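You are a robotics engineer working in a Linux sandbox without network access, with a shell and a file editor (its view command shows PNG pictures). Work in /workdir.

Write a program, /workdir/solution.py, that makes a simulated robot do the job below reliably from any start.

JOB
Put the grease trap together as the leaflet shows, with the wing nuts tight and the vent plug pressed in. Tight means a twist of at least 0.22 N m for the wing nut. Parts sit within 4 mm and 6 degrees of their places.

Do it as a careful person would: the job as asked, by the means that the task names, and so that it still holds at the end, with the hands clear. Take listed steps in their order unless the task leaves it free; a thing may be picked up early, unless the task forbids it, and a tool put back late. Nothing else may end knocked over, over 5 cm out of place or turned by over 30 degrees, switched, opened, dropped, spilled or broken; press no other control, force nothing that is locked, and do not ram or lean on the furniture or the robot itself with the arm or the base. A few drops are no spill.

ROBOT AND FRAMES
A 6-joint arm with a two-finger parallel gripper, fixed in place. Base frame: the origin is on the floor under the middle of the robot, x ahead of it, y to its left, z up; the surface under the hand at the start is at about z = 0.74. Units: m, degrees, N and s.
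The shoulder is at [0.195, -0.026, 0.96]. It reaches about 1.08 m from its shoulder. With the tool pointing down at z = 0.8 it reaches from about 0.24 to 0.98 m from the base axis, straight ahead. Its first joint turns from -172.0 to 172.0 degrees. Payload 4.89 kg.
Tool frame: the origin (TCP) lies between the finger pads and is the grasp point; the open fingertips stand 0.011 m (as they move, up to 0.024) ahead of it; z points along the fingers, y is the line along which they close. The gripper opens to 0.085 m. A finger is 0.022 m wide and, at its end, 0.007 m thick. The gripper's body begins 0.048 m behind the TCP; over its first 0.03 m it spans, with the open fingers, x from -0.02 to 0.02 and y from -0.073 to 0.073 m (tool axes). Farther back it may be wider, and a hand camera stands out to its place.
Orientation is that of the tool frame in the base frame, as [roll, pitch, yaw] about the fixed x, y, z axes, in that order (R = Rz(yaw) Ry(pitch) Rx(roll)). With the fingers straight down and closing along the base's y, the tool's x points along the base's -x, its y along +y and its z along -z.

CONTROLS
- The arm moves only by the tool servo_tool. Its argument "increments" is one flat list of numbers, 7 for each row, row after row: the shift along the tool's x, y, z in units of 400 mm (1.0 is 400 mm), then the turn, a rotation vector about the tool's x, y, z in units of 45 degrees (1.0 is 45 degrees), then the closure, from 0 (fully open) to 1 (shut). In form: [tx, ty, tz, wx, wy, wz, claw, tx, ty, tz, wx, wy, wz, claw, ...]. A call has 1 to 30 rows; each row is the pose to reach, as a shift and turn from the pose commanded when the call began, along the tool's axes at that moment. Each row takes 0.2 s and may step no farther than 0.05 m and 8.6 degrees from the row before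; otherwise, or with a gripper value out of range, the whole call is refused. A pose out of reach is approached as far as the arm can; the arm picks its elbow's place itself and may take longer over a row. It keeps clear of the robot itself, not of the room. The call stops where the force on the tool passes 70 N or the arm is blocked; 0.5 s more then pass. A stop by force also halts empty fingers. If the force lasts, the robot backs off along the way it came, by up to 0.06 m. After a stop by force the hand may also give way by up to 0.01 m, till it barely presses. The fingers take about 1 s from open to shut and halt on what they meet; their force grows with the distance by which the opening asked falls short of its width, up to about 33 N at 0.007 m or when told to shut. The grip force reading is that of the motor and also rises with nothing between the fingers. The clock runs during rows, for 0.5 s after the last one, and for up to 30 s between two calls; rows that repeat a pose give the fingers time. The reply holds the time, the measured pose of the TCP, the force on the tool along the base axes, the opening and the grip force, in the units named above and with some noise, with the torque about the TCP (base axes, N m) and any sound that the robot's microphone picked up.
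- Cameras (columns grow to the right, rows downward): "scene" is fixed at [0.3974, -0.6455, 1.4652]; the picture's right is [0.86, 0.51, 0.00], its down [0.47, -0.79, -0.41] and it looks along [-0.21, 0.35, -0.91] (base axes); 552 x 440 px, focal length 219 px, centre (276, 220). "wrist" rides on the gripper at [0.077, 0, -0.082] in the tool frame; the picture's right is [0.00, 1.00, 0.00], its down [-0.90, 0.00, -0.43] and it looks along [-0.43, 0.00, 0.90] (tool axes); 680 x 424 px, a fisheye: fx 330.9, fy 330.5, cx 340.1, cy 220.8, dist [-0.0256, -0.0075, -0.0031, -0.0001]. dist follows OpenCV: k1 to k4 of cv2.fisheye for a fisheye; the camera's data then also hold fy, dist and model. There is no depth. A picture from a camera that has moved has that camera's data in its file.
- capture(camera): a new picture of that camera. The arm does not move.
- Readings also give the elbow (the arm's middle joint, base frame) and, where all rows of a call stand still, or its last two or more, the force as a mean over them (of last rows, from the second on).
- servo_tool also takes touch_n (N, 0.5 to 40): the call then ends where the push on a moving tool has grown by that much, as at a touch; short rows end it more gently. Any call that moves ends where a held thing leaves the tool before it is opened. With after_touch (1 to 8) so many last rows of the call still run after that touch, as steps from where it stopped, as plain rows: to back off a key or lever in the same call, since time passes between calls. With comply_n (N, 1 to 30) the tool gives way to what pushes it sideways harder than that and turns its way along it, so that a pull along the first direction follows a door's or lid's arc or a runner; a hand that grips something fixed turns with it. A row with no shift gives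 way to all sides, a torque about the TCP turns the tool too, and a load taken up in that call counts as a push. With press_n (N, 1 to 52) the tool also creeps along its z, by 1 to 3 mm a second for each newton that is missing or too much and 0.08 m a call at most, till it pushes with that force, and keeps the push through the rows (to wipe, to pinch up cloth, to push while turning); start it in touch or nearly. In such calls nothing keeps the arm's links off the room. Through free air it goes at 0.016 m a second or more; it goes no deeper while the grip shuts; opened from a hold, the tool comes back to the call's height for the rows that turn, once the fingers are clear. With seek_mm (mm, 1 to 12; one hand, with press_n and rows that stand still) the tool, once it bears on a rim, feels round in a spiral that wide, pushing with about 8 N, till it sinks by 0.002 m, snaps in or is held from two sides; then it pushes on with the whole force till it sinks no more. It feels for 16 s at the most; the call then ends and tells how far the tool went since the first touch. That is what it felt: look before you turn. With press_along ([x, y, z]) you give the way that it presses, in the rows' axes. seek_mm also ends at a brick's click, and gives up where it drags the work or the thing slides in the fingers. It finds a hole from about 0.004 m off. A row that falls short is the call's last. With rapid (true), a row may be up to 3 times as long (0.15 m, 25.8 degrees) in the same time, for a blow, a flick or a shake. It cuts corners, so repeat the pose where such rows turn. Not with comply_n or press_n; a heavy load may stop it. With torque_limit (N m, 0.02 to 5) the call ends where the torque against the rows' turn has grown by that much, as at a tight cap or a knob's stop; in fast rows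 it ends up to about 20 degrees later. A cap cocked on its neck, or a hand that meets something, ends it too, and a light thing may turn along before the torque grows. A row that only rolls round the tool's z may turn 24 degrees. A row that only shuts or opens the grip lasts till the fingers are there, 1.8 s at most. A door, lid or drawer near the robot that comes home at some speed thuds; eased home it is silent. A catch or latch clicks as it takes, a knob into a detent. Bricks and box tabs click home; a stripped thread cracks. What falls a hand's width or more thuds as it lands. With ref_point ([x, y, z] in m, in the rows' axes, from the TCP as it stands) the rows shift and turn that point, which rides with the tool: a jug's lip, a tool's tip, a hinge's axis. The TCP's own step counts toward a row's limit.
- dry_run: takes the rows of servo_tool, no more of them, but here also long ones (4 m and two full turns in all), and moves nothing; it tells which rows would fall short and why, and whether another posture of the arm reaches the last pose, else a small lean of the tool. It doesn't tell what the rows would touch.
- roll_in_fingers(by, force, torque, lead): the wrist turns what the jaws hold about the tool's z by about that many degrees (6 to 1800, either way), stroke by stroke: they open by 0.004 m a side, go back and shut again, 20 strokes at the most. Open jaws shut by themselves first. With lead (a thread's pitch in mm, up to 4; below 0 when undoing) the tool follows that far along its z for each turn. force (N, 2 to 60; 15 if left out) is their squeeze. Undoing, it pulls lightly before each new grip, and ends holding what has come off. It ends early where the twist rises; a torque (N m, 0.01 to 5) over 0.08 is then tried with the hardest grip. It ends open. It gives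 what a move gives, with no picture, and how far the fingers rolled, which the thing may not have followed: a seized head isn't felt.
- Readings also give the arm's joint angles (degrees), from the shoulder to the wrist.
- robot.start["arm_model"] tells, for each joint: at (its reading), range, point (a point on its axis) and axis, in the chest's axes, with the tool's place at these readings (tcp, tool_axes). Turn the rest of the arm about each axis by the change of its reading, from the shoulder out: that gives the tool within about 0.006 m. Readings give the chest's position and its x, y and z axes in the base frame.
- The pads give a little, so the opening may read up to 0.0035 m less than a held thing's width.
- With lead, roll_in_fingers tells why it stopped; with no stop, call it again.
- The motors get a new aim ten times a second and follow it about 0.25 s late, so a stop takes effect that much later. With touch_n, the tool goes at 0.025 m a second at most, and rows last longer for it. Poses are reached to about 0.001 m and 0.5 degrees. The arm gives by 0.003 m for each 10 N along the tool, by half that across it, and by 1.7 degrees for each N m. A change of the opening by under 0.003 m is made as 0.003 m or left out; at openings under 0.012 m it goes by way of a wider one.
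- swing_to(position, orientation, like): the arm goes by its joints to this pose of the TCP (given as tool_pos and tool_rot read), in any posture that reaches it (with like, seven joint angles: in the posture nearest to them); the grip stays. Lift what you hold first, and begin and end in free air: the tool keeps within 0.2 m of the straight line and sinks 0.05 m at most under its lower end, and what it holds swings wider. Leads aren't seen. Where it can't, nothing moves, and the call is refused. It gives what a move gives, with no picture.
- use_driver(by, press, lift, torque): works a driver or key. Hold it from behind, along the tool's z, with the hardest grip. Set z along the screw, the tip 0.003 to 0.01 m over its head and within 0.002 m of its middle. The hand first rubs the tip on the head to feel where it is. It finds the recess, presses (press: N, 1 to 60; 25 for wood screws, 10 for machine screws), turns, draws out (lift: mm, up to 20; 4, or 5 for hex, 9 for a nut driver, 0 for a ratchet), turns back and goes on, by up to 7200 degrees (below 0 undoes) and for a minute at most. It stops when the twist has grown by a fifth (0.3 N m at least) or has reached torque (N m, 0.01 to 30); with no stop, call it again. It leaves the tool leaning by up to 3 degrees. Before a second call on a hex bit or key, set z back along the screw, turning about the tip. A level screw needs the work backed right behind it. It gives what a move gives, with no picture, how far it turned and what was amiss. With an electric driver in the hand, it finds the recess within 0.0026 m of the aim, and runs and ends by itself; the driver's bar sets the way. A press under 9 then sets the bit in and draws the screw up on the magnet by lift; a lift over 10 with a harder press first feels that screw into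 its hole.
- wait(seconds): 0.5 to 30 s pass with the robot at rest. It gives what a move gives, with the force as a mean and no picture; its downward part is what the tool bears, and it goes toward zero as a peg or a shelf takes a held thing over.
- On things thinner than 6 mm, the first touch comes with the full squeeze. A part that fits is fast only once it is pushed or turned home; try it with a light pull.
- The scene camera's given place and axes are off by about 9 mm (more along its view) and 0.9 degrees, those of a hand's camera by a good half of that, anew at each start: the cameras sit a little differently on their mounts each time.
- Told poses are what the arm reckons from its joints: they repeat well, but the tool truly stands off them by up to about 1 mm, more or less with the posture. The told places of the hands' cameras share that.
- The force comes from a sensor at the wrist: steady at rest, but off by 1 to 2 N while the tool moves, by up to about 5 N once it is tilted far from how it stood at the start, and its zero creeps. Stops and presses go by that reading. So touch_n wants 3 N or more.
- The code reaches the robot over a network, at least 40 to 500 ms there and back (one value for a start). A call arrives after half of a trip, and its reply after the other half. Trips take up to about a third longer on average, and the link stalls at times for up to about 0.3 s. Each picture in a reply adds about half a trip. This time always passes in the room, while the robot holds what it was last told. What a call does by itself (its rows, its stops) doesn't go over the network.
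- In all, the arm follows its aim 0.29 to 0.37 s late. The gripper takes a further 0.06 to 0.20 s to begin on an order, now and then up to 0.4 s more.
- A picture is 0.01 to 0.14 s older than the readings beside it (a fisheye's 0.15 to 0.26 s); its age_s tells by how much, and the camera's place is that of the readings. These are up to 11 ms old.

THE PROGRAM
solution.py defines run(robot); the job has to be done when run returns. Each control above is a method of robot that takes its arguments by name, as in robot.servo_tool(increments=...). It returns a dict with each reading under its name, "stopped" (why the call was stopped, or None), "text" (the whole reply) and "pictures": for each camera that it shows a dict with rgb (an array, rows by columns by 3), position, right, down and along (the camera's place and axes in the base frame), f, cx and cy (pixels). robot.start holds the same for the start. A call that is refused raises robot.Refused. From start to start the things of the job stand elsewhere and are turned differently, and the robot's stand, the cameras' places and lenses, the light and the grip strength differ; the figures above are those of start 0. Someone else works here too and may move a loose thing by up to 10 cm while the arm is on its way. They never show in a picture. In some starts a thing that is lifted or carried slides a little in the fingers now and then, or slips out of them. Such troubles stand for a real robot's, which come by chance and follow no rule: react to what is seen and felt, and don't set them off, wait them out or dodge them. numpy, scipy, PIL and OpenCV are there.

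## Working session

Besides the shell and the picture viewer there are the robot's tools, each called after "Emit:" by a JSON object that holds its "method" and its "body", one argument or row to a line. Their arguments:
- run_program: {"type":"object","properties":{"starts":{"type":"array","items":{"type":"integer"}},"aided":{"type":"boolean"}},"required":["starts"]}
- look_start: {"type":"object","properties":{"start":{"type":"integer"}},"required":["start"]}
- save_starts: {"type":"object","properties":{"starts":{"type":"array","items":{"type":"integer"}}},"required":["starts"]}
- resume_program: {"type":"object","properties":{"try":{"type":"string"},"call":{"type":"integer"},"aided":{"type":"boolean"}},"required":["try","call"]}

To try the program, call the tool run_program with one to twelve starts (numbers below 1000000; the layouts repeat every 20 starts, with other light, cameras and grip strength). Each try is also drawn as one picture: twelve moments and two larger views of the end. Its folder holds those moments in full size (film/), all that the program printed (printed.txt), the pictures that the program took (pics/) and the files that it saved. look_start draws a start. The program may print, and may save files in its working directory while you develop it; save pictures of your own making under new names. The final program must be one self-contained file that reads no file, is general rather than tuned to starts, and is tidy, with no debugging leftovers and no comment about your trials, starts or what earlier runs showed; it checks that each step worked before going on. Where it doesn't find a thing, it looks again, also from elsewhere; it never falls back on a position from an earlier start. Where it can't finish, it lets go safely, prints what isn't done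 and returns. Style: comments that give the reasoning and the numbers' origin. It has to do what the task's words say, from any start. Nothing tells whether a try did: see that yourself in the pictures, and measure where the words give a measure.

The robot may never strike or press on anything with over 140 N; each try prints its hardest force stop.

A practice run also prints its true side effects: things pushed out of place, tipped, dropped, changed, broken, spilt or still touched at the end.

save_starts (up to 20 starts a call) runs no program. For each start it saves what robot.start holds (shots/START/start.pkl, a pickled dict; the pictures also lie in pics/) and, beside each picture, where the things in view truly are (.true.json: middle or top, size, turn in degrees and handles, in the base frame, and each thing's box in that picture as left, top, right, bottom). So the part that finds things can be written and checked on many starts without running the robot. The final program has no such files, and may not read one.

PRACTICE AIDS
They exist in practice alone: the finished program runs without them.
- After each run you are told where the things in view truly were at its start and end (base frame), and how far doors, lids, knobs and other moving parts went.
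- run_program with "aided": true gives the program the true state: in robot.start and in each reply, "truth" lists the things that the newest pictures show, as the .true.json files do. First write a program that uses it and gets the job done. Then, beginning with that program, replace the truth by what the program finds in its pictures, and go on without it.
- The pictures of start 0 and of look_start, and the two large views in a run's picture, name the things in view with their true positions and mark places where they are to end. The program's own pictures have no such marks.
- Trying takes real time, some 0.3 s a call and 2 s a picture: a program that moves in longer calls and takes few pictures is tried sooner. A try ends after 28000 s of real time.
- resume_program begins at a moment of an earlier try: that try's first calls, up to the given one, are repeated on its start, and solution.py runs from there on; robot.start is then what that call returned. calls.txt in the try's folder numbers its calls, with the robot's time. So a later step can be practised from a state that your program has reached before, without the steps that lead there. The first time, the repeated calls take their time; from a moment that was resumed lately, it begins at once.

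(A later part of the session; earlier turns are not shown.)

```bash
cd /workdir/dev; cat p6_job.py
```

```text
# ----------------------------------------------------------------------------------------------
# The job
# ----------------------------------------------------------------------------------------------

CARRY = 0.905      # the height of a carried part's foot: 15 mm over the lid's handle on the tank
LEANING = 1.0      # the height at which a hand that leans far over passes everything with its camera
TIGHT = 0.32       # N m: half as much again as is asked, for the thread's friction and the sensor's error
ASKEW = 26 * MM    # the opening that takes a baffle's edge at 45 degrees, with 4 mm to spare at each finger
TRIES = 8


def room(hand, points, obstacles):
    """The least gap from the hand, given by its points, and the wrist to the obstacles."""
    points, joints = hand(points), wrist_joints(hand)[0]
    gaps = [min(gap(points, *obstacle), gap(joints, *obstacle) - WRIST_GIRTH) for obstacle in obstacles]
    return min(*gaps, joints[:, 2].min() - WRIST_GIRTH - TRAY)


def awkward(hand, points, obstacles, wrist=0):
    """A cost for working at this pose: for lack of room or reach, and for the last joint's way from wrist."""
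    stretch, heading, angle = posture(hand.raised(0.03))
    free = room(hand, points, obstacles) / MM
    # The leaflet and the wall stand behind the kit. So the camera is best kept on the robot's
    # side, and the hand shouldn't lean outward by more than 20 degrees.
    camera_out, _, fingers_out = turn(z=heading)[:, 0] @ hand.R
    # The weights make a millimetre short of what is needed outweigh any mere liking.
    return (0.3 * max(0, 15 - free) + 3 * max(0, 5 - free)
            + 3 * max(0, camera_out) + 100 * max(0, -fingers_out - 0.35)
            + 10 * max(0, stretch - STRETCH) / MM
            + 0.02 * abs(angle - wrist) + 20 * max(0, abs(angle) - WRIST_RANGE + 4))


def upright_pitch(lay):
    """The hand's pitch at which a part that lies so in the tool frame stands upright."""
    return np.degrees(np.arctan2(-lay.R[0, 2], -lay.R[2, 2]))


def rolled(start, degrees, sink=0.0, rate=24):
    """Rows that roll the tool about its z, which tightens for positive degrees, and sink it along z."""
    count = int(np.ceil(abs(degrees) / rate))
    return [start * Pose([0, 0, sink * k / count], turn(z=degrees * k / count)) for k in range(1, count + 1)]


class Job:
    def __init__(self, robot):
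        self.arm = Arm(robot)
        self.bench = Bench(self.arm)
        self.part = None           # what is in the hand
        self.held = None           # its pose in the tool frame
        self.bias = None           # from its pose as the hand camera shows it to the true one
        self.match = 0.0           # the support of its fit in the hand when it was gripped
        self.origin = None         # where it was taken from
        self.turned = 0.0          # how far the latest nut has been turned
        self.barred = []           # poses at which the fingers met something other than their part

    def cost(self, hand, points, obstacles):
        """How awkward a grip at this pose is. The trays' rims, pegs and clips are only known by touch."""
        alike = [other for other in self.barred
                 if apart(hand, other) < 20 * MM and np.linalg.norm(spin_of(hand.R @ other.R.T)) < np.radians(25)]
        return awkward(hand, points, obstacles) + 30 * len(alike)

    def plan(self, part, pose, seat):
        """The least awkward way to take the part and put it in: its pose and its seat, each turned
        to suit the hand, and the grasp. The hand leans only where reach or room call for it."""
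        points, seat_pose = hand_points(part.opening), self.bench.tank * seat
        loose, fixed = self.bench.obstacles(pose.p, but=pose), self.bench.obstacles(seat_pose.p)
        ways = []
        for pitch in 0, 10, -10, -20, -30:
            # In the tank there is room for the fingers only along the seat's y. A nut may go on
            # any way round, best with the wrist wound back for a long first turn.
            step, wrist = (30, -150) if part is NUT else (180, 0)
            grasp = part.grasp(pitch)
            put = {j: awkward(seat_pose.turned(j) * grasp, points, fixed, wrist) for j in range(0, 360, step)}
            for k in range(0, 360, part.period or 15):
                j = k if part is LID else min(put, key=put.get)
                cost = self.cost(pose.turned(k) * grasp, points, loose) + put[j] + 0.3 * abs(pitch)
                ways.append((cost, pose.turned(k), grasp, seat.turned(j)))
        best = cheapest(ways); _say('plan', part.name, 'cost %.1f' % best[0], 'tilt %.0f' % (180 - best[2].tilt), 'j6 %.0f' % wrist_angle(best[1] * best[2]))  #DBG
        return cheapest(ways)[1:]

    def hover(self, part, pose, seat):
        """Brings the open fingers to 15 mm over the part; returns the plan."""
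        pose, grasp, seat = self.plan(part, pose, seat)
        self.arm.travel((pose * grasp).raised(part.top - part.grip_z + 22 * MM), CLEAR, part.opening)
        return pose, grasp, seat

    def approach(self, part, seat):
        """Brings the open fingers over the part. It is measured from two views at right angles, the
        second from just over it; they agree only if it hasn't been moved in between."""
        arm, bench = self.arm, self.bench
        for attempt in range(TRIES):
            place = bench.place_of(part)
            pose, grasp, _ = self.plan(part, upright(place.p, place.yaw), seat)
            far = bench.look_for(place, 1.07 - place.p[2], bench.outward(pose.yaw + 90))
            seen = bench.sight([far], part, place)
            if attempt or not seen or self.lies_badly(part, seen, seat):      # one view may mistake how it lies
                side = bench.look_for(seen or place, 1.02 - place.p[2], bench.outward(pose.yaw))
                seen = bench.sight([far, side], part, seen or place)
                if seen and self.lies_badly(part, seen, seat):
                    self.set_aside(part, seen)
                    continue
            if not seen:
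                continue
            pose, grasp, turned_seat = self.hover(part, seen, seat)
            near = arm.look()
            pose = fit_edges([far, near], part, pose, part.leeway, ROUGH).pose
            _c = fit_edges([near], part, pose, (0,) * 6, (2,)); _say('near', _ps(seen), _ps(pose), 0, 0, round(_c.support, 2), _c.count); _truth(part, pose)  #DBG
            if part is LID:      # its long edges would fit anywhere along them, so it is known by its vent
                agrees = facing([near], pose, VENT)
            else:
                agrees = fit_edges([near], part, pose, (0,) * 6, (2,)).support > 0.8 * part.doubt
            if agrees:
                return pose, grasp, turned_seat
        raise Trouble(f"the {part.name} couldn't be made out from near by")

    def lies_badly(self, part, place, seat):
        """Whether the part has tipped over, or is a small one that leaves the hand no room for its proper grip."""
        if part.long or place.tilt > TIPPED:
            return place.tilt > TIPPED
        pose, grasp, _ = self.plan(part, place, seat)
        free = room(pose * grasp, hand_points(part.opening), self.bench.obstacles(pose.p, but=pose))
        return free < 4 * MM or self.by_a_rim(part, place)

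    def by_a_rim(self, part, place):
        """Whether it is a standing nut at whose hub the fingers were barred. Only a nut is as low as a tray's rim."""
        return (part is NUT and place.tilt < TIPPED and apart(place, Pose(self.bench.spare)) > 30 * MM
                and any(apart(place, hand) < 20 * MM for hand in self.barred))

    def stances(self, pose, point, width, floor, yaws):
        """The ways to grip the part at the pose by that width at the point, as (cost, yaw, pitch, hand), best first."""
        points, obstacles = hand_points(width + 16 * MM), self.bench.obstacles(point, but=pose)
        # The fingertips fit under the tank's flange.
        bulk = points[points[:, 2] < -10 * MM] if self.bench.under_flange(point) else points
        found = []
        for yaw, pitch in product(yaws, range(-60, 61, 10)):
            hand = pinch(point, width, yaw, pitch)
            lift = max(0, floor + 3 * MM - hand(points)[:, 2].min())      # the fingers grow as they shut
            cost = self.cost(hand.raised(lift), bulk, obstacles) + 0.1 * (lift / MM) ** 2 + 0.1 * abs(pitch)
            found.append((cost, yaw, pitch, hand.raised(lift)))
        return sorted(found, key=lambda way: way[0])

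    def plan_aside(self, part, pose):
        """The least awkward way to take a part that lies badly and to set it on the spare spot: the
        hand's pose for the first, its rotation for the second, and the width between the fingers. To stand
        a part up, the hand leans one way and then the other. With no room for that, the part is first laid
        down in a better direction, and a small one may be fetched there by any side."""
        spare, fallen, width = self.bench.spare, pose.tilt > TIPPED, 2 * part.size
        floor = ON_LID if pose.p[2] > TANK_TOP else np.clip(pose(part.corners)[:, 2].min(), TABLE, TRAY)
        if self.by_a_rim(part, pose):      # its wings stand at least 5 mm over the rim, so one is pinched flat
            width, floor = WING_THICKNESS, max(floor, TRAY_RIM - 2 * MM)
            takes = [way for x in (-13, 13) for way in
                     self.stances(pose, pose(np.array([x, 0, 9]) * MM), width, floor, pose.yaw + np.array([0, 180]))]
        else:
            yaws = pose.yaw + np.arange(90, 450, 180 if fallen else 15)
            takes = self.stances(pose, pose(UP * part.grip_z), width, floor, yaws)
        puts = self.stances(pose, spare + UP * (part.height + part.grip_z), width, TRAY, range(0, 360, 30))
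        best_yaw = next(yaw for _, yaw, pitch, _ in puts if pitch == -50)
        ways = []
        for cost, _, _, hand in takes:
            stands = upright_pitch(hand.inverse() * pose)
            ways += [(cost + more + 15 * ((stands - lean) / part.tipping()) ** 4, hand, down.R)
                     for more, _, lean, down in puts]
            if fallen and abs(stands - 90) < 35:
                ways.append((cost + 60 + 0.1 * abs(stands - 90), hand, hand_rotation(best_yaw, stands - 90)))
        if not part.long and width > WING_THICKNESS and apart(pose, Pose(spare)) > 30 * MM:
            middle = pose(UP * (part.top - part.height) / 2)
            cost, _, pitch, hand = self.stances(pose, middle, width, floor, range(0, 360, 15))[0]
            ways.append((cost + 80, hand, hand_rotation(best_yaw, pitch)))
        best = cheapest(ways); _say('aside', 'cost %.1f' % best[0], 'any' * (best is ways[-1]), _ps(pose), _ps(best[1]), _ps(Pose(R=best[2])), 'tilt after %.0f' % (Pose(R=best[2]) * best[1].inverse() * pose).tilt); _truth(part, pose)  #DBG
        return *cheapest(ways)[1:], width

    def set_aside(self, part, pose):
        """Takes the part as it lies and sets it down on the spare spot, to be taken anew from there."""
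        arm, bench = self.arm, self.bench
        hand, R, width = self.plan_aside(part, pose)
        opening = width + 16 * MM
        # To get under the flange, the leaning hand comes down farther back, and leaves that way.
        entry = hand.shifted(-hand.R[:, 2] * [60 * MM, 60 * MM, 0] * bench.under_flange(pose.p)).raised(30 * MM)
        arm.travel(entry.at_height(LEANING), LEANING, opening)
        if arm.descend(entry):
            self.barred.append(hand)
            raise Trouble(f"the hand has no room over the {part.name}")
        self.shut_on(part, hand, opening, 10 * MM)      # it may lie between the tray's clips
        bench.forget(part, pose)
        held = arm.pose.inverse() * pose
        corners = Pose(R=R)(held(part.corners))
        down = Pose(bench.spare - [*corners.mean(0)[:2], corners[:, 2].min()], R)
        bench.places[part].insert(0, down * held)
        arm.move(arm.aim.at_height(entry.p[2]), entry, step=5 * MM)
        arm.travel(down.at_height(LEANING), LEANING)
        arm.descend(down.raised(-5 * MM))
        arm.grip(opening)
        arm.move(arm.aim.at_height(LEANING))

    def shut_on(self, part, hand, opening, short):
        """From over the part: down to the hand's pose, or at most short of it, and shut."""
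        arm = self.arm
        arm.move(hand.at_height(arm.aim.p[2]))
        if arm.descend(hand):
            self.barred.append(hand)
            if arm.pose.p[2] > hand.p[2] + short:
                raise Trouble(f"the fingers met something on the way down to the {part.name}")
        arm.grip(0)
        if arm.opening < 1.5 * MM:      # half of the thinnest thing that is gripped
            arm.grip(opening)
            raise Trouble(f"the fingers missed the {part.name}")

    def holding(self, part):
        """The pads give, so the opening reads up to 3.5 mm short of the width."""
        return max(0.5 * part.width, part.width - 4 * MM) < self.arm.opening < part.width + 2 * MM

    def check_hold(self):
        if not self.holding(self.part):
            raise Trouble(f"the {self.part.name} slipped out")

    def take(self, part, pose, grasp):
        arm = self.arm
        self.shut_on(part, pose * grasp, part.opening, 3 * MM)
        if not self.holding(part):
            self.barred.append(pose * grasp)
            arm.grip(part.opening)
            raise Trouble(f"the {part.name} sits badly between the fingers")
        self.part, self.turned = part, 0.0
        if not self.bench.over_tank(pose.p):
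            self.origin = pose
        self.bench.forget(part, pose)
        self.lift(pose, arm.look())

    def lift(self, pose, view):
        """Notes how the part that was gripped at the pose lies in the hand, and draws it gently out of its holder."""
        arm = self.arm
        # The pads centre the part and square it up; only in their own plane does it stay as it lay.
        lay = arm.pose.inverse() * pose
        self.held = Pose(lay.p * [1, 0, 1], turn(y=upright_pitch(lay)) @ FINGERS_DOWN)
        self.match = 0.0
        self.bias = self.in_hand(view, self.held).inverse() * self.held
        _say('gripped', _ps(self.bias), round(self.match, 2)); _truth(self.part, arm.pose * self.held)  #DBG
        arm.move(arm.aim.raised(20 * MM), step=5 * MM)

    def plan_dropped(self, part, pose):
        """The least awkward grip on any edge of a baffle that lies anyhow. If it lies too flat for the hand,
        the fingers take it askew, and it swings into line with them as it is lifted. Returns the hand's
        pose, the way in to it, and the baffle's pose in the hand."""
        points, obstacles = hand_points(ASKEW), self.bench.obstacles(pose.p, but=pose)
        ways = []
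        for half, quarters, share, pitch, skew in product(
                (0, 180), range(4), np.linspace(-1, 1, 5), range(-40, 41, 20), range(-45, 46, 15)):
            stood, corner = on_edge(quarters)
            foot, point = pose.turned(half) * stood.inverse(), (corner - 11 * MM) * [share, 0, 1]
< truncated lines 252-294 >
...= [upright(self.origin([0, y * MM, 0]), self.origin.yaw + half).at_height(TRAY) * stood
                 for y in (30, -30) for half in (0, 180)]
        grasps = self.held.inverse(), grasp
        spot = min(spots, key=lambda spot: sum(awkward(spot * either, points, obstacles) for either in grasps))
        hand = spot * self.held.inverse()
        arm.travel(hand.raised(50 * MM), CARRY + 0.16)
        arm.lower(hand.p[2] - 15 * MM)
        self.check_hold()
        arm.press(15)      # enough to turn it between the pads till its whole foot bears
        _say('stood', _ps(hand.inverse() * arm.pose), _ps(arm.pose)); _truth(self.part, spot)  #DBG
        arm.grip(9 * MM)
        arm.move(spot * grasp, step=8 * MM)
        arm.grip(0)
        self.held = grasp.inverse()
        self.check_hold()
        return spot

    def regrip(self, grasp):
        """Gives the held baffle the grasp, however it hangs. One that hangs sideways or head down is
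        first gripped aslant by a corner, which lets the hand stand it on its next edge."""
        while quarters := round(upright_pitch(self.held) / 90):
            (stood, corner), side = on_edge(quarters), np.sign(quarters)
            self.stand(stood.inverse() * pinch((corner - 11 * MM) * [side, 0, 1], self.part.width, 0, -48 * side))
        spot = self.stand(grasp)
        view = self.arm.look()
        self.lift(view.tool * baffle_in_hand(view, self.part, view.tool.inverse() * spot, standing=True), view)

    def in_hand(self, view, guess):
        """The held part's pose in the tool frame, as the view shows it. Its weight draws it down between
        the pads, and it may swing there; in a short part that neither shows nor matters."""
        part = self.part
        if part in BAFFLES:
            return baffle_in_hand(view, part, guess)
        view = view.behind(fingers=(view.tool, finger_boxes(part.width + 4 * MM)))      # it sees in between the pads

        def fit_from(down, swing):
            pose = view.tool * guess * Pose([0, 0, -down], turn(y=swing))
            return fit_edges([view], Held(part), pose, (0, 0.5, 4, 0, 3 * part.long, 0), (6, 4, 3, 2))

        # The fit at the moment of gripping tells how well the model can match.
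        fit = fit_from(0, 0)
        self.match = self.match or fit.support
        if fit.support < 0.8 * self.match:
            swings = (0, 4, -4, 8, -8) if part.long else (0,)
            slides = product(np.arange(0, part.top - part.grip_z + 7 * MM, 5 * MM), swings)
            other = best_of(fit_from(*slide) for slide in slides)
            fit = other if other.support > fit.support + 0.15 else fit
        _say('  in hand', round(fit.support, 2), fit.count)  #DBG
        return view.tool.inverse() * fit.pose if fit.support > 0.6 * self.match else guess

    def tank_shows(self, view, overview):
        return self.bench.follow_tank(view.behind(part=(view.tool, [self.held(self.part.corners)])), overview)

    def carry(self, goal, clearance=0.0):
        """Takes the held part to over the goal."""
        hand = goal * self.held.inverse()
        hand = hand.raised(CARRY + clearance - goal(self.part.corners)[:, 2].min())
        self.arm.travel(hand, hand.p[2] - clearance)

    def line_up(self, seat):
        """Carries the part to over its seat, with a fresh look at both the tank and the part in the hand."""
        arm, bench, part = self.arm, self.bench, self.part
        for _ in range(TRIES):
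            tank = bench.tank
            if part is LID:      # it hides what is under it, so the look is taken from beside the tank
                side = tank.R[:, 1] * np.sign(tank.R[:, 1] @ (SHOULDER - tank.p))
                self.carry((tank * seat).shifted(0.19 * side), 0.05)
            else:
                self.carry(tank * seat)
            view = arm.look()
            _was = self.held  #DBG
            self.held = self.in_hand(view, self.held * self.bias.inverse()) * self.bias
            _say('slide', _ps(_was.inverse() * self.held)); _truth(part, view.tool * self.held)  #DBG
            if not self.tank_shows(view, False):
                arm.travel(bench.from_above(), CLEAR)
                if not self.tank_shows(arm.look(), True):
                    continue
            if apart(tank, bench.tank) < 3 * MM:
                return self.carry(bench.tank * seat)
        raise Trouble("the tank couldn't be made out")

    def put(self, seat):
        """Lowers the held part into its seat and lets go."""
        arm, part, gripped = self.arm, self.part, self.held
        self.line_up(seat)
        self.check_hold()
        slide = gripped.inverse() * self.held
        if part in BAFFLES and (abs(slide.p[2]) > 10 * MM or slide.tilt > 1):      # half of its hold is gone by then
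            raise Trouble(f"the {part.name} has slid in the fingers")
        target = self.bench.tank * seat
        goal = target * self.held.inverse()
        entry = goal.raised(part.rim + 4 * MM - seat.p[2] + part.height)
        on_rim = arm.lower(entry.p[2], 0.02)
        # A baffle has 1.5 mm of play between the walls. Pushing on one that is caught at an end would
        # swing it in the fingers, so it is lifted and tried a little farther along instead.
        for nudge in [] if on_rim else [0, 2, -2, 4, -4] if part in BAFFLES else [0]:
            self.check_hold()
            arm.move(arm.aim.at_height(entry.p[2]))
            arm.settle(entry.shifted(nudge * MM * target.R[:, 0]), self.held([0, 0, -part.height]))
            arm.lower(goal.p[2] - part.slack - 2 * MM)
            on_rim = arm.pose.p[2] > entry.p[2] - 12 * MM
            _say('down', nudge, _ps(target.inverse() * arm.pose * self.held))  #DBG
            if not on_rim:
                break
        self.check_hold()
        if arm.pose.p[2] > goal.p[2] + part.slack and not (on_rim and part in BAFFLES):
            arm.press(part.push, seek_mm=5)
            _say('sought', _ps(target.inverse() * arm.pose * self.held))  #DBG
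        # The plug's push is more than the pads hold, so they end anywhere along it; feel() has the last word.
        deepest = 20 * MM if part is PLUG else part.slack
        if not self.holding(part) or not -deepest < arm.pose.p[2] - goal.p[2] < part.slack:
            raise Trouble(f"the {part.name} didn't go into its place")
        arm.grip(part.opening)
        self.part = None

    def feel(self, part, seat):
        """Sets the fingertips on the part's top and pushes it home; returns how far it stands proud."""
        arm, opening = self.arm, max(0.0, part.width - 9 * MM)
        top = (self.bench.tank * seat).raised(part.top + finger_reach(opening)) * Pose(R=FINGERS_DOWN)
        above = top.at_height(max(top.p[2] + 15 * MM, arm.aim.p[2]))
        arm.travel(above, above.p[2], opening)
        arm.lower(top.p[2] - 6 * MM, 2 * MM)
        if 1.5 * MM < arm.pose.p[2] - top.p[2] < 25 * MM:      # any higher, it hasn't entered its seat
            arm.press(part.push)
        proud = arm.pose.p[2] - top.p[2]
        _say('feel', part.name, '%.1f' % (proud * 1000))  #DBG
        arm.send(arm.path([above]))      # not run(): the robot may take the end of the push for a lost hold
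        return proud

    def check_seat(self, part, seat):
        proud = self.feel(part, seat)
        if abs(proud) > 2.5 * MM:
            raise Astray(f"the {part.name} isn't seated", (self.bench.tank * seat).raised(proud) if proud > 0 else None)

    def check_lid(self, seat):
        """Checks the lid by sight. From now on it hides the gasket, and the tank is followed by it."""
        bench = self.bench
        for across in 90, 0, 45:
            view = bench.look_at(bench.tank.p, 0.24, bench.outward(bench.tank.yaw + across), -15)
            fit = fit_edges([view], LID, bench.tank * seat, (3, 3, 0, 0, 0, 1), ROUGH)
            lid = facing([view], fit.pose, VENT)
            _say('lid', _ps(bench.tank.inverse() * fit.pose), round(fit.support, 2), fit.count)  #DBG
            if lid and abs(wrap(lid.yaw - bench.tank.yaw)) > 90:
                raise Astray("the lid's vent is at the wrong end", lid)
            if lid:
                bench.landmark = CLOSED_TANK, bench.tank.inverse() * lid
                return
        raise Trouble("the lid couldn't be made out on the tank")

    def start_nut(self, seat):
        """Gives the nut that rests on its stud the first turn, under a light push so that the thread catches."""
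        arm, hand = self.arm, self.bench.tank * seat * NUT.grasp()      # a new grip, upright and on the stud's axis
        arm.settle(hand.at_height(max(hand.p[2], arm.aim.p[2])))
        arm.lower(hand.p[2])
        arm.grip(0)
        if not self.holding(NUT):
            raise Astray("the wing nut isn't on its stud", None)
        arm.press(4, 5)
        self.turned = WRIST_RANGE - 3 - wrist_angle(arm.aim)
        arm.send(rolled(arm.aim, self.turned), press_n=4, torque_limit=0.15)
        arm.grip(WINGS)

    def screw_down(self, seat):
        """Runs the nut down to the lid, half a turn a stroke. The rows of a stroke only roll, since
        torque_limit watches the axis of their first turn, however slight that is."""
        arm = self.arm
        hand = self.bench.tank * seat * NUT.grasp()
        whole = 360 * THREAD / PITCH
        arm.move(Pose(hand.p, hand_rotation(hand_yaw(arm.aim.R))).at_height(arm.aim.p[2]))
        while self.turned < 1.5 * whole:
            # The hand yields to the stud's sideways push, by 2/3 of the arm's give of 0.15 mm a newton.
            top = arm.aim.shifted(0.1 * MM * arm.force).at_height(hand.p[2] - THREAD * min(1, self.turned / whole))
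            back = [arm.aim, top] + rolled(top, -180 * (wrist_angle(top) > 180 - WRIST_RANGE))
            sweep = WRIST_RANGE - 3 - wrist_angle(back[-1])
            forth = rolled(back[-1], sweep, PITCH * sweep / 360)
            claws = [1 - WINGS / FULL_OPENING] * (len(back) + 1) + [1] * (len(forth) + 3)
            bound = arm.send(back + back[-1:] * 2 + forth + forth[-1:] * 2, claws, torque_limit=0.12)
            self.turned += wrist_angle(arm.pose) - wrist_angle(back[-1])
            if bound:
                _say('bound', round(self.turned), bound)  #DBG
                arm.grip(WINGS)
                if self.turned > 0.7 * whole:      # sooner than that, it can't be the lid
                    return
                break
            if not self.holding(NUT):
                raise Astray("the wing nut came off its stud", None)
        arm.grip(WINGS)
        raise Trouble("the wing nut doesn't run down its thread")

    def tighten(self):
        """Turns in small steps till the twist, read at rest, is enough. It rises by up to 0.025 N m a degree."""
        arm = self.arm
        if wrist_angle(arm.aim) > 20:
            arm.run(rolled(arm.aim, -180))
        idle = arm.twist
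        arm.grip(0)
        while (twist := abs(arm.twist - idle)) < TIGHT:
            if wrist_angle(arm.aim) > WRIST_RANGE - 10:
                raise Trouble("the wing nut doesn't get tight")
            rows = rolled(arm.aim, np.clip((TIGHT - twist) / 0.025, 2, 8), rate=6)
            arm.run(rows + rows[-1:] * 2)
        _say('tight %.3f idle %.3f' % (twist, idle))  #DBG
        arm.grip(WINGS)

    def recover(self, seat):
        """After a trouble: straight up, with open fingers unless they hold their part. Says whether
        the part was lost right over its seat; else it is looked for where it fell."""
        arm, part = self.arm, self.part
        landed = False
        if part and not self.holding(part):
            pose = arm.pose * self.held
            landed = apart(pose, self.bench.tank * seat) < 10 * MM
            self.bench.places[part].insert(0, upright([*pose.p[:2], part.level], pose.yaw))
            self.part = None
            arm.grip(part.opening)
        elif not part and arm.claw == 1 and arm.opening > 1.5 * MM:
            arm.grip(min(FULL_OPENING, arm.opening + 15 * MM))
        arm.send(arm.path([arm.aim.at_height(max(arm.aim.p[2], LEANING))], 0.01))
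        return landed

    def install(self, part, seat):
        """One step of the leaflet. After a trouble it is taken up again from where the part then is."""
        placed, stuck, last = False, None, None
        if part in BAFFLES:      # each has its own clips
            self.origin = None
        for attempt in range(TRIES):
            try:
                if not placed:
                    if attempt and part in BAFFLES:
                        if not self.part:
                            self.retrieve(part)
                        _, grasp, turned_seat = self.plan(part, self.origin, seat)
                        self.regrip(grasp)
                    elif not self.part:
                        pose, grasp, turned_seat = self.hover(part, stuck, seat) if stuck else self.approach(part, seat)
                        stuck = None
                        self.take(part, pose, grasp)
                    self.put(turned_seat)
                    placed = True
                if part is NUT:
                    if not self.turned:
                        self.start_nut(turned_seat)
                    self.screw_down(turned_seat)
                    self.tighten()
                else:
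                    self.check_seat(part, turned_seat)
                if part is LID:
                    self.check_lid(seat)
                self.bench.fitted.append((part, seat))
                self.bench.forget(part, self.bench.tank * seat)
                return
            except Trouble as trouble:
                _say('TROUBLE', trouble)  #DBG
                last = trouble
                if isinstance(trouble, Missing) and (attempt or part not in BAFFLES):
                    break
                if isinstance(trouble, Astray):
                    placed, stuck = False, trouble.pose
                placed |= self.recover(seat)
        raise last

    def finish(self):
        """Puts back what is still in the hand and leaves the hand open, well over the bench."""
        arm = self.arm
        if self.part:
            self.carry(self.origin)
            arm.lower((self.origin * self.held.inverse()).p[2] - 6 * MM)
            arm.grip(self.part.opening)
        arm.travel(arm.aim.at_height(max(arm.aim.p[2], 1.02)), 1.02, FULL_OPENING)


def run(robot):
    job = Job(robot)
    try:
        job.bench.survey()
        for part, seat in STEPS:
            job.install(part, seat)
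        print("The grease trap is put together.")
    except (Trouble, robot.Refused) as trouble:
        left = ", ".join(part.name for part, _ in STEPS[len(job.bench.fitted):])
        print(f"Stopped, as {trouble}. Not done: {left}.")
    try:
        job.finish()
    except (Trouble, robot.Refused) as trouble:
        print(f"The hand isn't clear, as {trouble}.")
    job.arm.look(); _say('END', [(t['name'], t['centre'], t['foot_top_z'], t['yaw'], t['tilt']) for t in _spy.truth or []])  #DBG
```

```bash
cd /workdir/dev; sed -n 248,298p p6_job.py; cat p5_find.py
```

```text
        for half, quarters, share, pitch, skew in product(
                (0, 180), range(4), np.linspace(-1, 1, 5), range(-40, 41, 20), range(-45, 46, 15)):
            stood, corner = on_edge(quarters)
            foot, point = pose.turned(half) * stood.inverse(), (corner - 11 * MM) * [share, 0, 1]
            # Askew fingers stop a little short, so that the upper one stays off the plate.
            hand = foot * Pose(point, turn(x=skew)) * pinch(UP * abs(skew) / 15 * MM, part.width, 0, pitch)
            lean, solid = 180 - hand.tilt, np.linalg.norm(stood(part.gaps) - point, axis=1).min() > 5 * MM
            if lean > 60 or not solid or (low := hand(points)[:, 2].min()) < TRAY - 2 * MM:
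                continue
            if room(hand, points, obstacles) > MM:
                cost = self.cost(hand, points, obstacles) + 0.2 * lean + 0.5 * abs(skew) + 5 * (quarters > 0)
                cost += 0.5 * max(0, TRAY_RIM + 10 * MM - low) / MM      # a rim or a clip may be in the way
                grasp = pinch(point, part.width, 0, pitch)
                ways.append((cost, hand, foot.R @ turn(x=skew / 2) @ grasp.R[:, 2], grasp.inverse() * stood))
        if not ways or cheapest(ways)[0] > 200:      # by then it is out of reach or of the wrist's range
            raise Missing(f"the {part.name} lies where the fingers can't get at it")
        best = cheapest(ways); _say('retrieve', len(ways), 'cost %.1f' % best[0], _ps(best[1]), 'skew %.0f' % (2 * np.degrees(np.arccos(min(1, best[2] @ best[1].R[:, 2])))), 'upright at %.0f' % upright_pitch(best[3]))  #DBG
        return cheapest(ways)[1:]

    def retrieve(self, part):
        """Takes a baffle that was dropped, or that sticks in the tank, by whichever edge is free."""
        arm = self.arm
        pose = self.bench.find_dropped(part)
        hand, way_in, held = self.plan_dropped(part, pose)
        entry = hand.shifted(-30 * MM * way_in)
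        arm.travel(entry.at_height(max(LEANING, entry.p[2])), LEANING + 0.03, ASKEW)
        if not arm.descend(entry):
            arm.send(arm.path([hand], 3 * MM), touch_n=TOUCH)
        if np.linalg.norm(arm.pose.p - hand.p) < 7 * MM:
            arm.grip(0)
            caught = arm.send(arm.path([arm.aim.raised(0.09)], 5 * MM), touch_n=20)
            if self.holding(part) and not caught:
                self.part, self.held, self.bench.places[part] = part, held, []
                self.origin = self.origin or upright([*pose.p[:2], part.level], pose.yaw)
                return
            arm.grip(ASKEW)
        self.barred.append(hand)
        arm.move(entry.at_height(max(entry.p[2], arm.aim.p[2])), step=5 * MM)
        raise Trouble(f"the fingers didn't get hold of the {part.name}")

    def stand(self, grasp):
        """Stands the held baffle on its tray, midway between two pairs of clips, on the edge that hangs lowest,
        and grips it anew with the grasp. It stays between the fingers all the while, so it can't fall over."""
        arm, points = self.arm, hand_points(self.part.opening)
        stood, _ = on_edge(round(upright_pitch(self.held) / 90))
        obstacles = self.bench.obstacles(self.origin.p)
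        spots = [upright(self.origin([0, y * MM, 0]), self.origin.yaw + half).at_height(TRAY) * stood
                 for y in (30, -30) for half in (0, 180)]
        grasps = self.held.inverse(), grasp
        spot = min(spots, key=lambda spot: sum(awkward(spot * either, points, obstacles) for either in grasps))
        hand = spot * self.held.inverse()


# ----------------------------------------------------------------------------------------------
# Finding things
# ----------------------------------------------------------------------------------------------

ROUGH, FINE = (8, 5, 3, 2), (4, 3, 2)      # search widths in pixels, round by round
CLEAR = 0.93                               # at this height the empty hand passes over the finished trap
MOVED = 0.13                               # how far around its last place a thing is looked for first
SIDES = (0.03, 0.3), (0.03, -0.3), (-0.15, 0.12), (-0.15, -0.12), (0.1, 0)      # of the tank: ahead and to the left


def apart(a, b):
    return np.linalg.norm(a.p[:2] - b.p[:2])


def best_of(fits):
    return max(fits, key=lambda fit: fit.support, default=None)


def cheapest(ways):
    """Of tuples that begin with a cost, the one with the least."""
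    return min(ways, key=lambda way: way[0])


def facing(views, pose, mark, lead=0.45):
    """The pose or its half turn, whichever shows the mark with that much more support; None if neither does."""
    poses = pose, pose.turned(180)
    a, b = (fit_edges(views, mark, p, (1.5, 1.5, 1.5, 0, 0, 0), (3, 2)).support for p in poses)
    _say('facing', mark.name, round(a, 2), round(b, 2))  #DBG
    return poses[int(b > a)] if abs(a - b) > lead else None


def matches(views, shapes, middle, span, most=4, floor=TRAY):
    """The poses within span of middle in which the views show a part in one of its shapes, best first."""
    # The contour of what lies on its side isn't level, so two views may blur it where each alone doesn't.
    searches = [(shape, views) for shape in shapes]
    if len(views) > 1:
        searches += [(shape, [view]) for shape in shapes[1:] for view in views[:2]]
    fits = []
    for shape, seen in searches:
        level = floor - TRAY + shape.level
        for pose in candidates(seen, shape, np.r_[middle[:2], level], span, most):
            # A baffle's cue is a mere line, which its window or holes may draw aside, so it needs the wider search.
            fit = fit_edges(views, shape, pose, shape.leeway, ROUGH if shape in BAFFLES else FINE)
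            # From above, the pipes differ only by 30 mm of height.
            if abs(fit.pose.p[2] - level) < 15 * MM and (shape is shapes[0] or (fit.pose * shape.inside).tilt > TIPPED):
                fits.append((fit, shape))
    _say('matches', shapes[0].name, [(_ps(f.pose * s.inside), round(f.support, 2), f.count) for f, s in fits if f.support > 0.4])  #DBG
    found = []
    for fit, shape in sorted(fits, key=lambda pair: -pair[0].support):
        pose = fit.pose * shape.inside
        if fit.support > shape.doubt and fit.count > 20 and all(apart(pose, other) > 20 * MM for other in found):
            found.append(pose)
    return found


def baffle_in_hand(view, part, guess, standing=False):
    """A held baffle shows edge-on, as a strip down the picture from the near bottom corner to the far top one.
    Their rows tell its slide and its swing. If a finger hides the far one, it is taken to hang straight.
    One that stands on the tray can only be off along its length."""
    corners = np.array([(-53.5, 0, -95), (53.5, 0, 0), (-53.5, 0, 0)]) * MM
    columns, rows = view.project(view.tool(guess(corners))).astype(int).T
    band = view.channel(part.paint)[:, columns.min() - 30:columns.max() + 31]
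    strip = band[:, 22:-22].max(1) - np.median(band, 1)
    middle = rows[2] + 40      # on the top edge, ahead of the fingers
    shown = strip > 0.22 * np.median(strip[middle - 20:middle + 20])
    first = middle - np.argmin(shown[middle::-1])
    last = np.flatnonzero(shown[:rows[1] + 12]).max(initial=0)
    slope, ends = np.gradient(strip), []
    for row, sign in (first, 1), (last, -1):
        near = np.arange(max(row - 4, 0), min(row + 5, len(strip)))
        ends.append(np.average(near, weights=np.maximum(sign * slope[near], 1e-6) ** 2))
    seen = np.array([abs(first - rows[0]) < 45, rows[1] - last < 35 and not standing])

    def moved(x):
        return guess * (Pose([x[0] * MM, 0, 0]) if standing else Pose([0, 0, -x[0] * MM], turn(y=x[1])))

    def misses(x):
        return np.r_[(view.project(view.tool(moved(x)(corners[:2])))[:, 1] - ends) * seen, 0.01 * x[0], 0.5 * x[1]]

    return moved(least_squares(misses, [0.0, 0.0], bounds=(-25, 25)).x)


def patch(view, paint, middle, span):
    """The largest patch of the paint within span of middle, as the points, 1 mm apart, at which
    its sight lines cross that level. A paint is far more saturated than its glow on the bench."""
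    steps = np.arange(-span, span, MM)
    grid = middle + np.stack(np.meshgrid(steps, steps, [0.0]), -1).reshape(-1, 3)
    painted = view.sample(view.channel(paint) - 0.3 * view.balanced().max(2), grid) > 4
    labels = cv2.connectedComponents(painted.reshape(len(steps), -1).astype(np.uint8))[1].ravel()
    return grid[painted & (labels == np.bincount(labels[painted], minlength=1).argmax())]


def dropped_baffle(views, part, near):
    """The pose of a baffle that lies anyhow, or None. Its shadow, as cast from each camera on the level
    of near, has to span its patch of paint in most directions: it may be part hidden, or mirrored in steel."""
    angles = np.radians(np.arange(0, 360, 15))
    directions = np.array([np.cos(angles), np.sin(angles), 0 * angles]) / MM
    patches = [(view.camera.p, patch(view, part.paint, near, 0.17)) for view in views]
    spans = [(eye, (points @ directions).max(0)) for eye, points in patches if len(points) > 200]
    if len(spans) < 3:
        return None

    def placed(x):
        return Pose(near + x[:3] * 0.05, spin(x[3:6])) * Pose(UP * part.height / 2)

    def misses(x):      # the last unknown: by how many mm the blur shrinks a patch all round
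        corners, over = placed(x)(part.corners), []
        for eye, span in spans:
            shadow = eye + (corners - eye) * (near[2] - eye[2]) / (corners[:, 2:] - eye[2])
            over += [*(shadow @ directions).max(0) - span - x[6]]
        return np.r_[over, 2 * x[6]]

    def filled(pose):
        """How far its gaps would be filled with paint, in the views that face it."""
        slants = [abs(unit(view.camera.p - pose.p) @ pose.R[:, 1]) for view in views]
        points = pose(np.vstack([part.gaps, part.gaps * [1, 1, 0] - UP * 10 * MM]))
        levels = [view.sample(view.channel(part.paint), points)
                  for view, slant in zip(views, slants) if slant > 0.7 * max(slants)]
        return max(np.mean(level[:len(part.gaps)] > 0.7 * np.percentile(level, 80) + 2) for level in levels)

    ways = []
    for yaw, lean, swing in product(range(0, 180, 45), (-50, 0, 50), range(0, 180, 45)):
        fit = least_squares(misses, np.r_[0, 0, 0, spin_of(turn(x=lean, z=yaw) @ turn(y=swing)), 0], max_nfev=10)
        fit = least_squares(misses, fit.x, max_nfev=25, loss="cauchy", f_scale=1.5)
        # The outline is the same upside down and much the same on its side; only the gaps tell these apart.
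        for pose in placed(fit.x), placed(fit.x) * Pose(-UP * part.height, turn(y=180)):
            ways.append((np.sqrt(2 * fit.cost / len(fit.fun)) + 2 * filled(pose), pose))
    fit = fit_edges(views, part, cheapest(ways)[1], (5, 5, 5, 4, 4, 4), FINE)
    pose = fit.pose; _say('dropped', _ps(pose), 'support %.2f' % fit.support,  'filled %.2f %.2f' % (filled(pose), filled(pose * Pose(-UP * part.height, turn(y=180))))); _truth(part, pose)  #DBG
    return fit.pose if fit.support > 0.4 else None


def gaskets_in(view, middle):
    """The tank as a single view of an uncorrected camera may show it. That leaves its height in doubt,
    and the rim's other edges fit nearly as well at other heights, so each height keeps its fit."""
    fits = [fit_edges([view], TANK, pose, (10, 10, 15, 0, 0, 3), ROUGH) for rise in (-18, -9, 0, 9, 18)
            for pose in candidates([view], TANK, np.r_[middle[:2], TANK_TOP + rise * MM], MOVED, 1)]
    return [fit for i, fit in enumerate(fits) if all(abs(fit.pose.p[2] - other.pose.p[2]) > MM for other in fits[:i])]


class Bench:
    """Knows where the tank and the loose parts are, and looks for them."""

    def __init__(self, arm):
        self.arm = arm
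        self.tank = None
        self.landmark = TANK, Pose()      # what the tank is followed by, and where that is in its frame
        self.fitted = []                  # (part, seat) of what is in the tank
        self.places = {}                  # part: where loose ones were last seen
        self.spare = None                 # a spot on which a part may be set down

    def look_at(self, target, distance, yaw, pitch):
        self.arm.travel(viewpoint(target, distance, yaw, pitch), CLEAR, FULL_OPENING)
        return self.arm.look()

    def heading(self):
        return np.degrees(np.arctan2(*(self.tank.p - SHOULDER)[1::-1]))

    def outward(self, yaw):
        """The yaw or its opposite, whichever keeps the hand camera on the robot's side."""
        return self.heading() + wrap(yaw - self.heading(), 180)

    def beside(self, ahead, left):
        return self.tank.p + turn(z=self.heading()) @ [ahead, left, 0]

    def from_above(self):
        return viewpoint(self.beside(0.06, 0), 0.36, self.heading(), -15)

    def look_over(self, ahead, left, across):
        """A view of the bench at a place relative to the tank. The fingers hide the picture's far part,
        so the camera aims 80 mm beyond the middle of what it is to show."""
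        yaw = self.heading() + across
        return self.look_at(self.beside(ahead, left) + turn(z=yaw) @ [0.08, 0, -0.07], 0.42, yaw, -5)

    def find_tank(self):
        """Looks in the latest pictures, then all round from higher up, and confirms each sighting from
        above. The hand only turns on the spot for that, since nothing is known yet about the walls.
        A tray or the leaflet may fit the gasket fairly well too, so doubtful sightings wait till the end."""
        arm, ahead = self.arm, np.array([0.4, 0, TANK_TOP])      # 0.8 m around this point covers the arm's reach
        views, sightings = [arm.view(arm.robot.start, camera) for camera in ("scene", "wrist")], []
        for angle in (0, 80, 160, -80, -160, None):
            fits = [fit_edges([view], TANK, pose, (10, 10, 15, 0, 0, 3), (3, 2, 2))
                    for view in views for pose in candidates([view], TANK, ahead, 0.8, 2)]
            sightings += [fit for fit in fits if fit.count > 140]      # most of the gasket has to be in view
            _say('tank?', [(_ps(fit.pose), round(fit.support, 2), fit.count) for fit in fits if fit.support > 0.6])  #DBG
            while (fit := best_of(sightings)) and fit.support > (0.6 if angle is None else 0.87):
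                sightings = [other for other in sightings if apart(other.pose, fit.pose) > 30 * MM]
                self.tank = fit.pose.at_height(TANK_TOP)
                arm.travel(self.from_above(), CLEAR, FULL_OPENING)
                view = arm.look()
                fit = best_of(gaskets_in(view, self.tank.p))
                _say('tank above', fit and (_ps(fit.pose), round(fit.support, 2), fit.count))  #DBG
                if fit and fit.support > 0.75:
                    self.tank = fit.pose.at_height(TANK_TOP)
                    return view
            if angle is not None:
                high = Pose([*arm.aim.p[:2], 1.15], hand_rotation(posture(arm.aim)[1] - angle, 10))
                arm.travel(high, 1.15, FULL_OPENING)
                views = [arm.look("scene"), arm.look()]
        raise Trouble("the tank wasn't found")

    def calibrate(self, near, views):
        """Corrects the hand camera's mount on the tank: views from opposite sides, near and far, only agree
        on the gasket's place once the mount is right. Returns the tank's pose, or None if they never do."""
        mount = self.arm.mount

        def doubt(pair):      # the two near views share the mount's error, so they must show the same height
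            a, b = pair
            return abs(a.pose.p[2] - b.pose.p[2]) / 0.05 - a.support - b.support

        for a, b in sorted(product(*(gaskets_in(view, self.tank.p) for view in near)), key=doubt)[:4]:
            # The mount's error shifts the two opposite views oppositely, so their mean is a good first guess.
            tank = a.pose.shifted((b.pose.p - a.pose.p) / 2).at_height(TANK_TOP)
            mount[:] = [*(tank.p - a.pose.p) @ near[0].told.R, 0, 0, 0]
            for seen in near, views:
                fit = fit_edges(seen, TANK, tank, (10, 10, 0.1, 0, 0, 3), (8, 6, 4, 3, 2), calibrate=True)
                tank = fit.pose.at_height(TANK_TOP)
            _say('tank', _ps(fit.pose), round(fit.support, 2), fit.count, list(mount.round(5)))  #DBG
            if fit.support > 0.9:
                return tank
        return None

    def survey(self):
        """Takes an overview, with two near views of the tank from opposite sides, and notes where everything is."""
        for _ in range(3):
            self.arm.mount[:] = 0
            views = [self.find_tank(), self.look_over(0.03, 0.3, 0), self.look_over(0.03, 0.3, 90)]
            yaw = self.outward(self.tank.yaw) + 90
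            near = [self.look_at(self.tank.p, 0.2, yaw + half, -22) for half in (0, 180)]
            views += near + [self.look_over(0.03, -0.3, -90), self.look_over(0.03, -0.3, 0)]
            tank = self.calibrate(near, views)
            self.tank = tank and facing(near, tank, CUP_RING, 0.12)
            if self.tank:
                return self.note_places(views)
        raise Trouble("the tank couldn't be measured")

    def note_places(self, views):
        parts = [part for part, _ in STEPS]
        for part in dict(STEPS):
            poses = matches(views, [part], self.tank.p, 0.62, 12 if part is NUT else 4)
            self.places[part] = [pose for pose in poses if not self.over_tank(pose.p)][:parts.count(part)]
        # The basket goes in early and leaves a level spot on its tray, with room all round.
        self.spare = self.place_of(BASKET).at_height(TRAY).p

    def follow_tank(self, view, overview):
        """Brings the tank's pose up to date; says whether the view left no doubt. From near by, a tank
        that was pushed along its length still fits its long edges and one that wasn't may seem to fit
        elsewhere, so only an overview may tell a new place."""
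        thing, offset = self.landmark
        expected = self.tank * offset
        fit = fit_edges([view], thing, expected, (2, 2, 0, 0, 0, 0.5), FINE)
        other = best_of(fit_edges([view], thing, pose, (6, 6, 0, 0, 0, 3), FINE)
                        for pose in candidates([view], thing, expected.p, MOVED, 2))
        _say('follow', overview, _ps(expected.inverse() * fit.pose), round(fit.support, 2), fit.count, other and (_ps(expected.inverse() * other.pose), round(other.support, 2), other.count))  #DBG
        better = other and other.count > 50 and other.support > max(fit.support + 0.08, 0.7)
        if better and apart(other.pose, fit.pose) > 2 * MM:
            if not overview:
                return False
            fit = other
        elif fit.count < 40 or fit.support < 0.5:
            return False
        elif overview and apart(fit.pose, expected) < 3 * MM:      # less than a view from so far can be off
            return True
        pose = upright(fit.pose.p, expected.yaw + wrap(fit.pose.yaw - expected.yaw, 180))
        self.tank = pose * offset.inverse()
        return True

    def over_tank(self, point, margin=0.0):
        return gap(point[None], self.tank, TANK.corners + UP) < margin

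    def under_flange(self, point):
        """Whether fingers at the point would be there, in part."""
        return point[2] < TANK_TOP and self.over_tank(point, 25 * MM)

    def look_for(self, place, distance, yaw):
        """A slanting view of a loose part. Its sight line passes the level of the tank's rim 50 mm to
        the side; if the rim is there, the camera looks straight down or, failing that, from elsewhere."""
        ways = [(yaw, 0, 0.05), (yaw, -25, 0)] + [(yaw + k, 0, 0.05) for k in sorted(range(-150, 181, 30), key=abs)]
        free = [way for way in ways if not self.over_tank(place.p - turn(z=way[0]) @ [way[2], 0, 0], 0.02)]
        return self.look_at(place.p, distance, *(free if free and place.p[2] < TANK_TOP else ways)[0][:2])

    def loose(self, views, part, middle, span):
        """Where such a part stands or lies beside the tank or else on its lid, best match first."""
        shapes, beside = [part, *part.fallen], [view.behind(tank=(self.tank, HULL)) for view in views]
        found = [pose for pose in matches(beside, shapes, middle, span)
                 if any(view.shows(pose.p[None], 0)[0] for view in beside)]
        if found or LID not in dict(self.fitted):
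            return found
        taken = [self.tank * seat for other, seat in self.fitted if other is part]
        return [pose for pose in matches(views, shapes, middle, span, 8, ON_LID + MM)
                if self.over_tank(pose.p) and all(apart(pose, seat) > 15 * MM for seat in taken)]

    def sight(self, views, part, place):
        """Looks for the part that was at the place, and notes where it is now. None if it doesn't show."""
        self.forget(part, place)
        found = self.loose(views, part, place.p, MOVED)
        if part is LID:
            found = [pose for pose in (facing(views, pose, VENT) for pose in found) if pose]
        if not found:
            return None
        place = min(found, key=lambda pose: apart(pose, place)) if part is NUT else found[0]
        self.forget(part, place)
        self.places[part].insert(0, place)
        return place

    def place_of(self, part):
        """Where such a part was last seen. If nowhere, the bench is searched side by side, each
        from two directions, and then once more from two others."""
        for turns, (ahead, left) in product([(0, 90), (-40, 50)], SIDES):
            if not self.places[part]:
                views = [self.look_over(ahead, left, across * np.copysign(1, left)) for across in turns]
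                self.places[part] = self.loose(views, part, self.beside(ahead, left), 0.3)[:1]
        if not self.places[part]:
            raise Missing(f"no {part.name} was found")
        return self.places[part][0]

    def find_dropped(self, part):
        """Finds a baffle that lies anyhow: its paint in an overview, then its pose from four sides."""
        lost = (self.places[part] or [self.tank])[0].p - self.tank.p
        for across, (ahead, left) in product((0, 40), [(lost @ turn(z=self.heading()))[:2], *SIDES]):
            view = self.look_over(ahead, left, across)
            points = patch(view, part.paint, self.beside(ahead, left) - 0.03 * UP, 0.3)
            if len(points) > 800:      # mm2: a tenth of its face, and more than its picture on the leaflet
                near = points.mean(0)
                views = [self.look_at(near, 0.3, self.heading() + across / 2 + k, -3) for k in (-130, -50, 30, 110)]
                if pose := dropped_baffle(views, part, near):
                    self.places[part] = [pose]
                    return pose
        raise Missing(f"the {part.name} was lost")

    def forget(self, part, pose):
        self.places[part] = [place for place in self.places[part] if apart(place, pose) > 20 * MM]

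    def obstacles(self, near, but=None):
        """The tank and the parts within 0.2 m of near, as (pose, corners), less what is at the place but."""
        things = [(part, self.tank * seat) for part, seat in self.fitted]
        things += [(part, pose) for part, poses in self.places.items() for pose in poses
                   if but is None or apart(pose, but) > 12 * MM]
        things = [(part, pose) for part, pose in things if gap(near[None], pose, part.corners) < 0.2]
        return [(pose, solid) for thing, pose in [(TANK, self.tank), *things] for solid in thing.solids]
```

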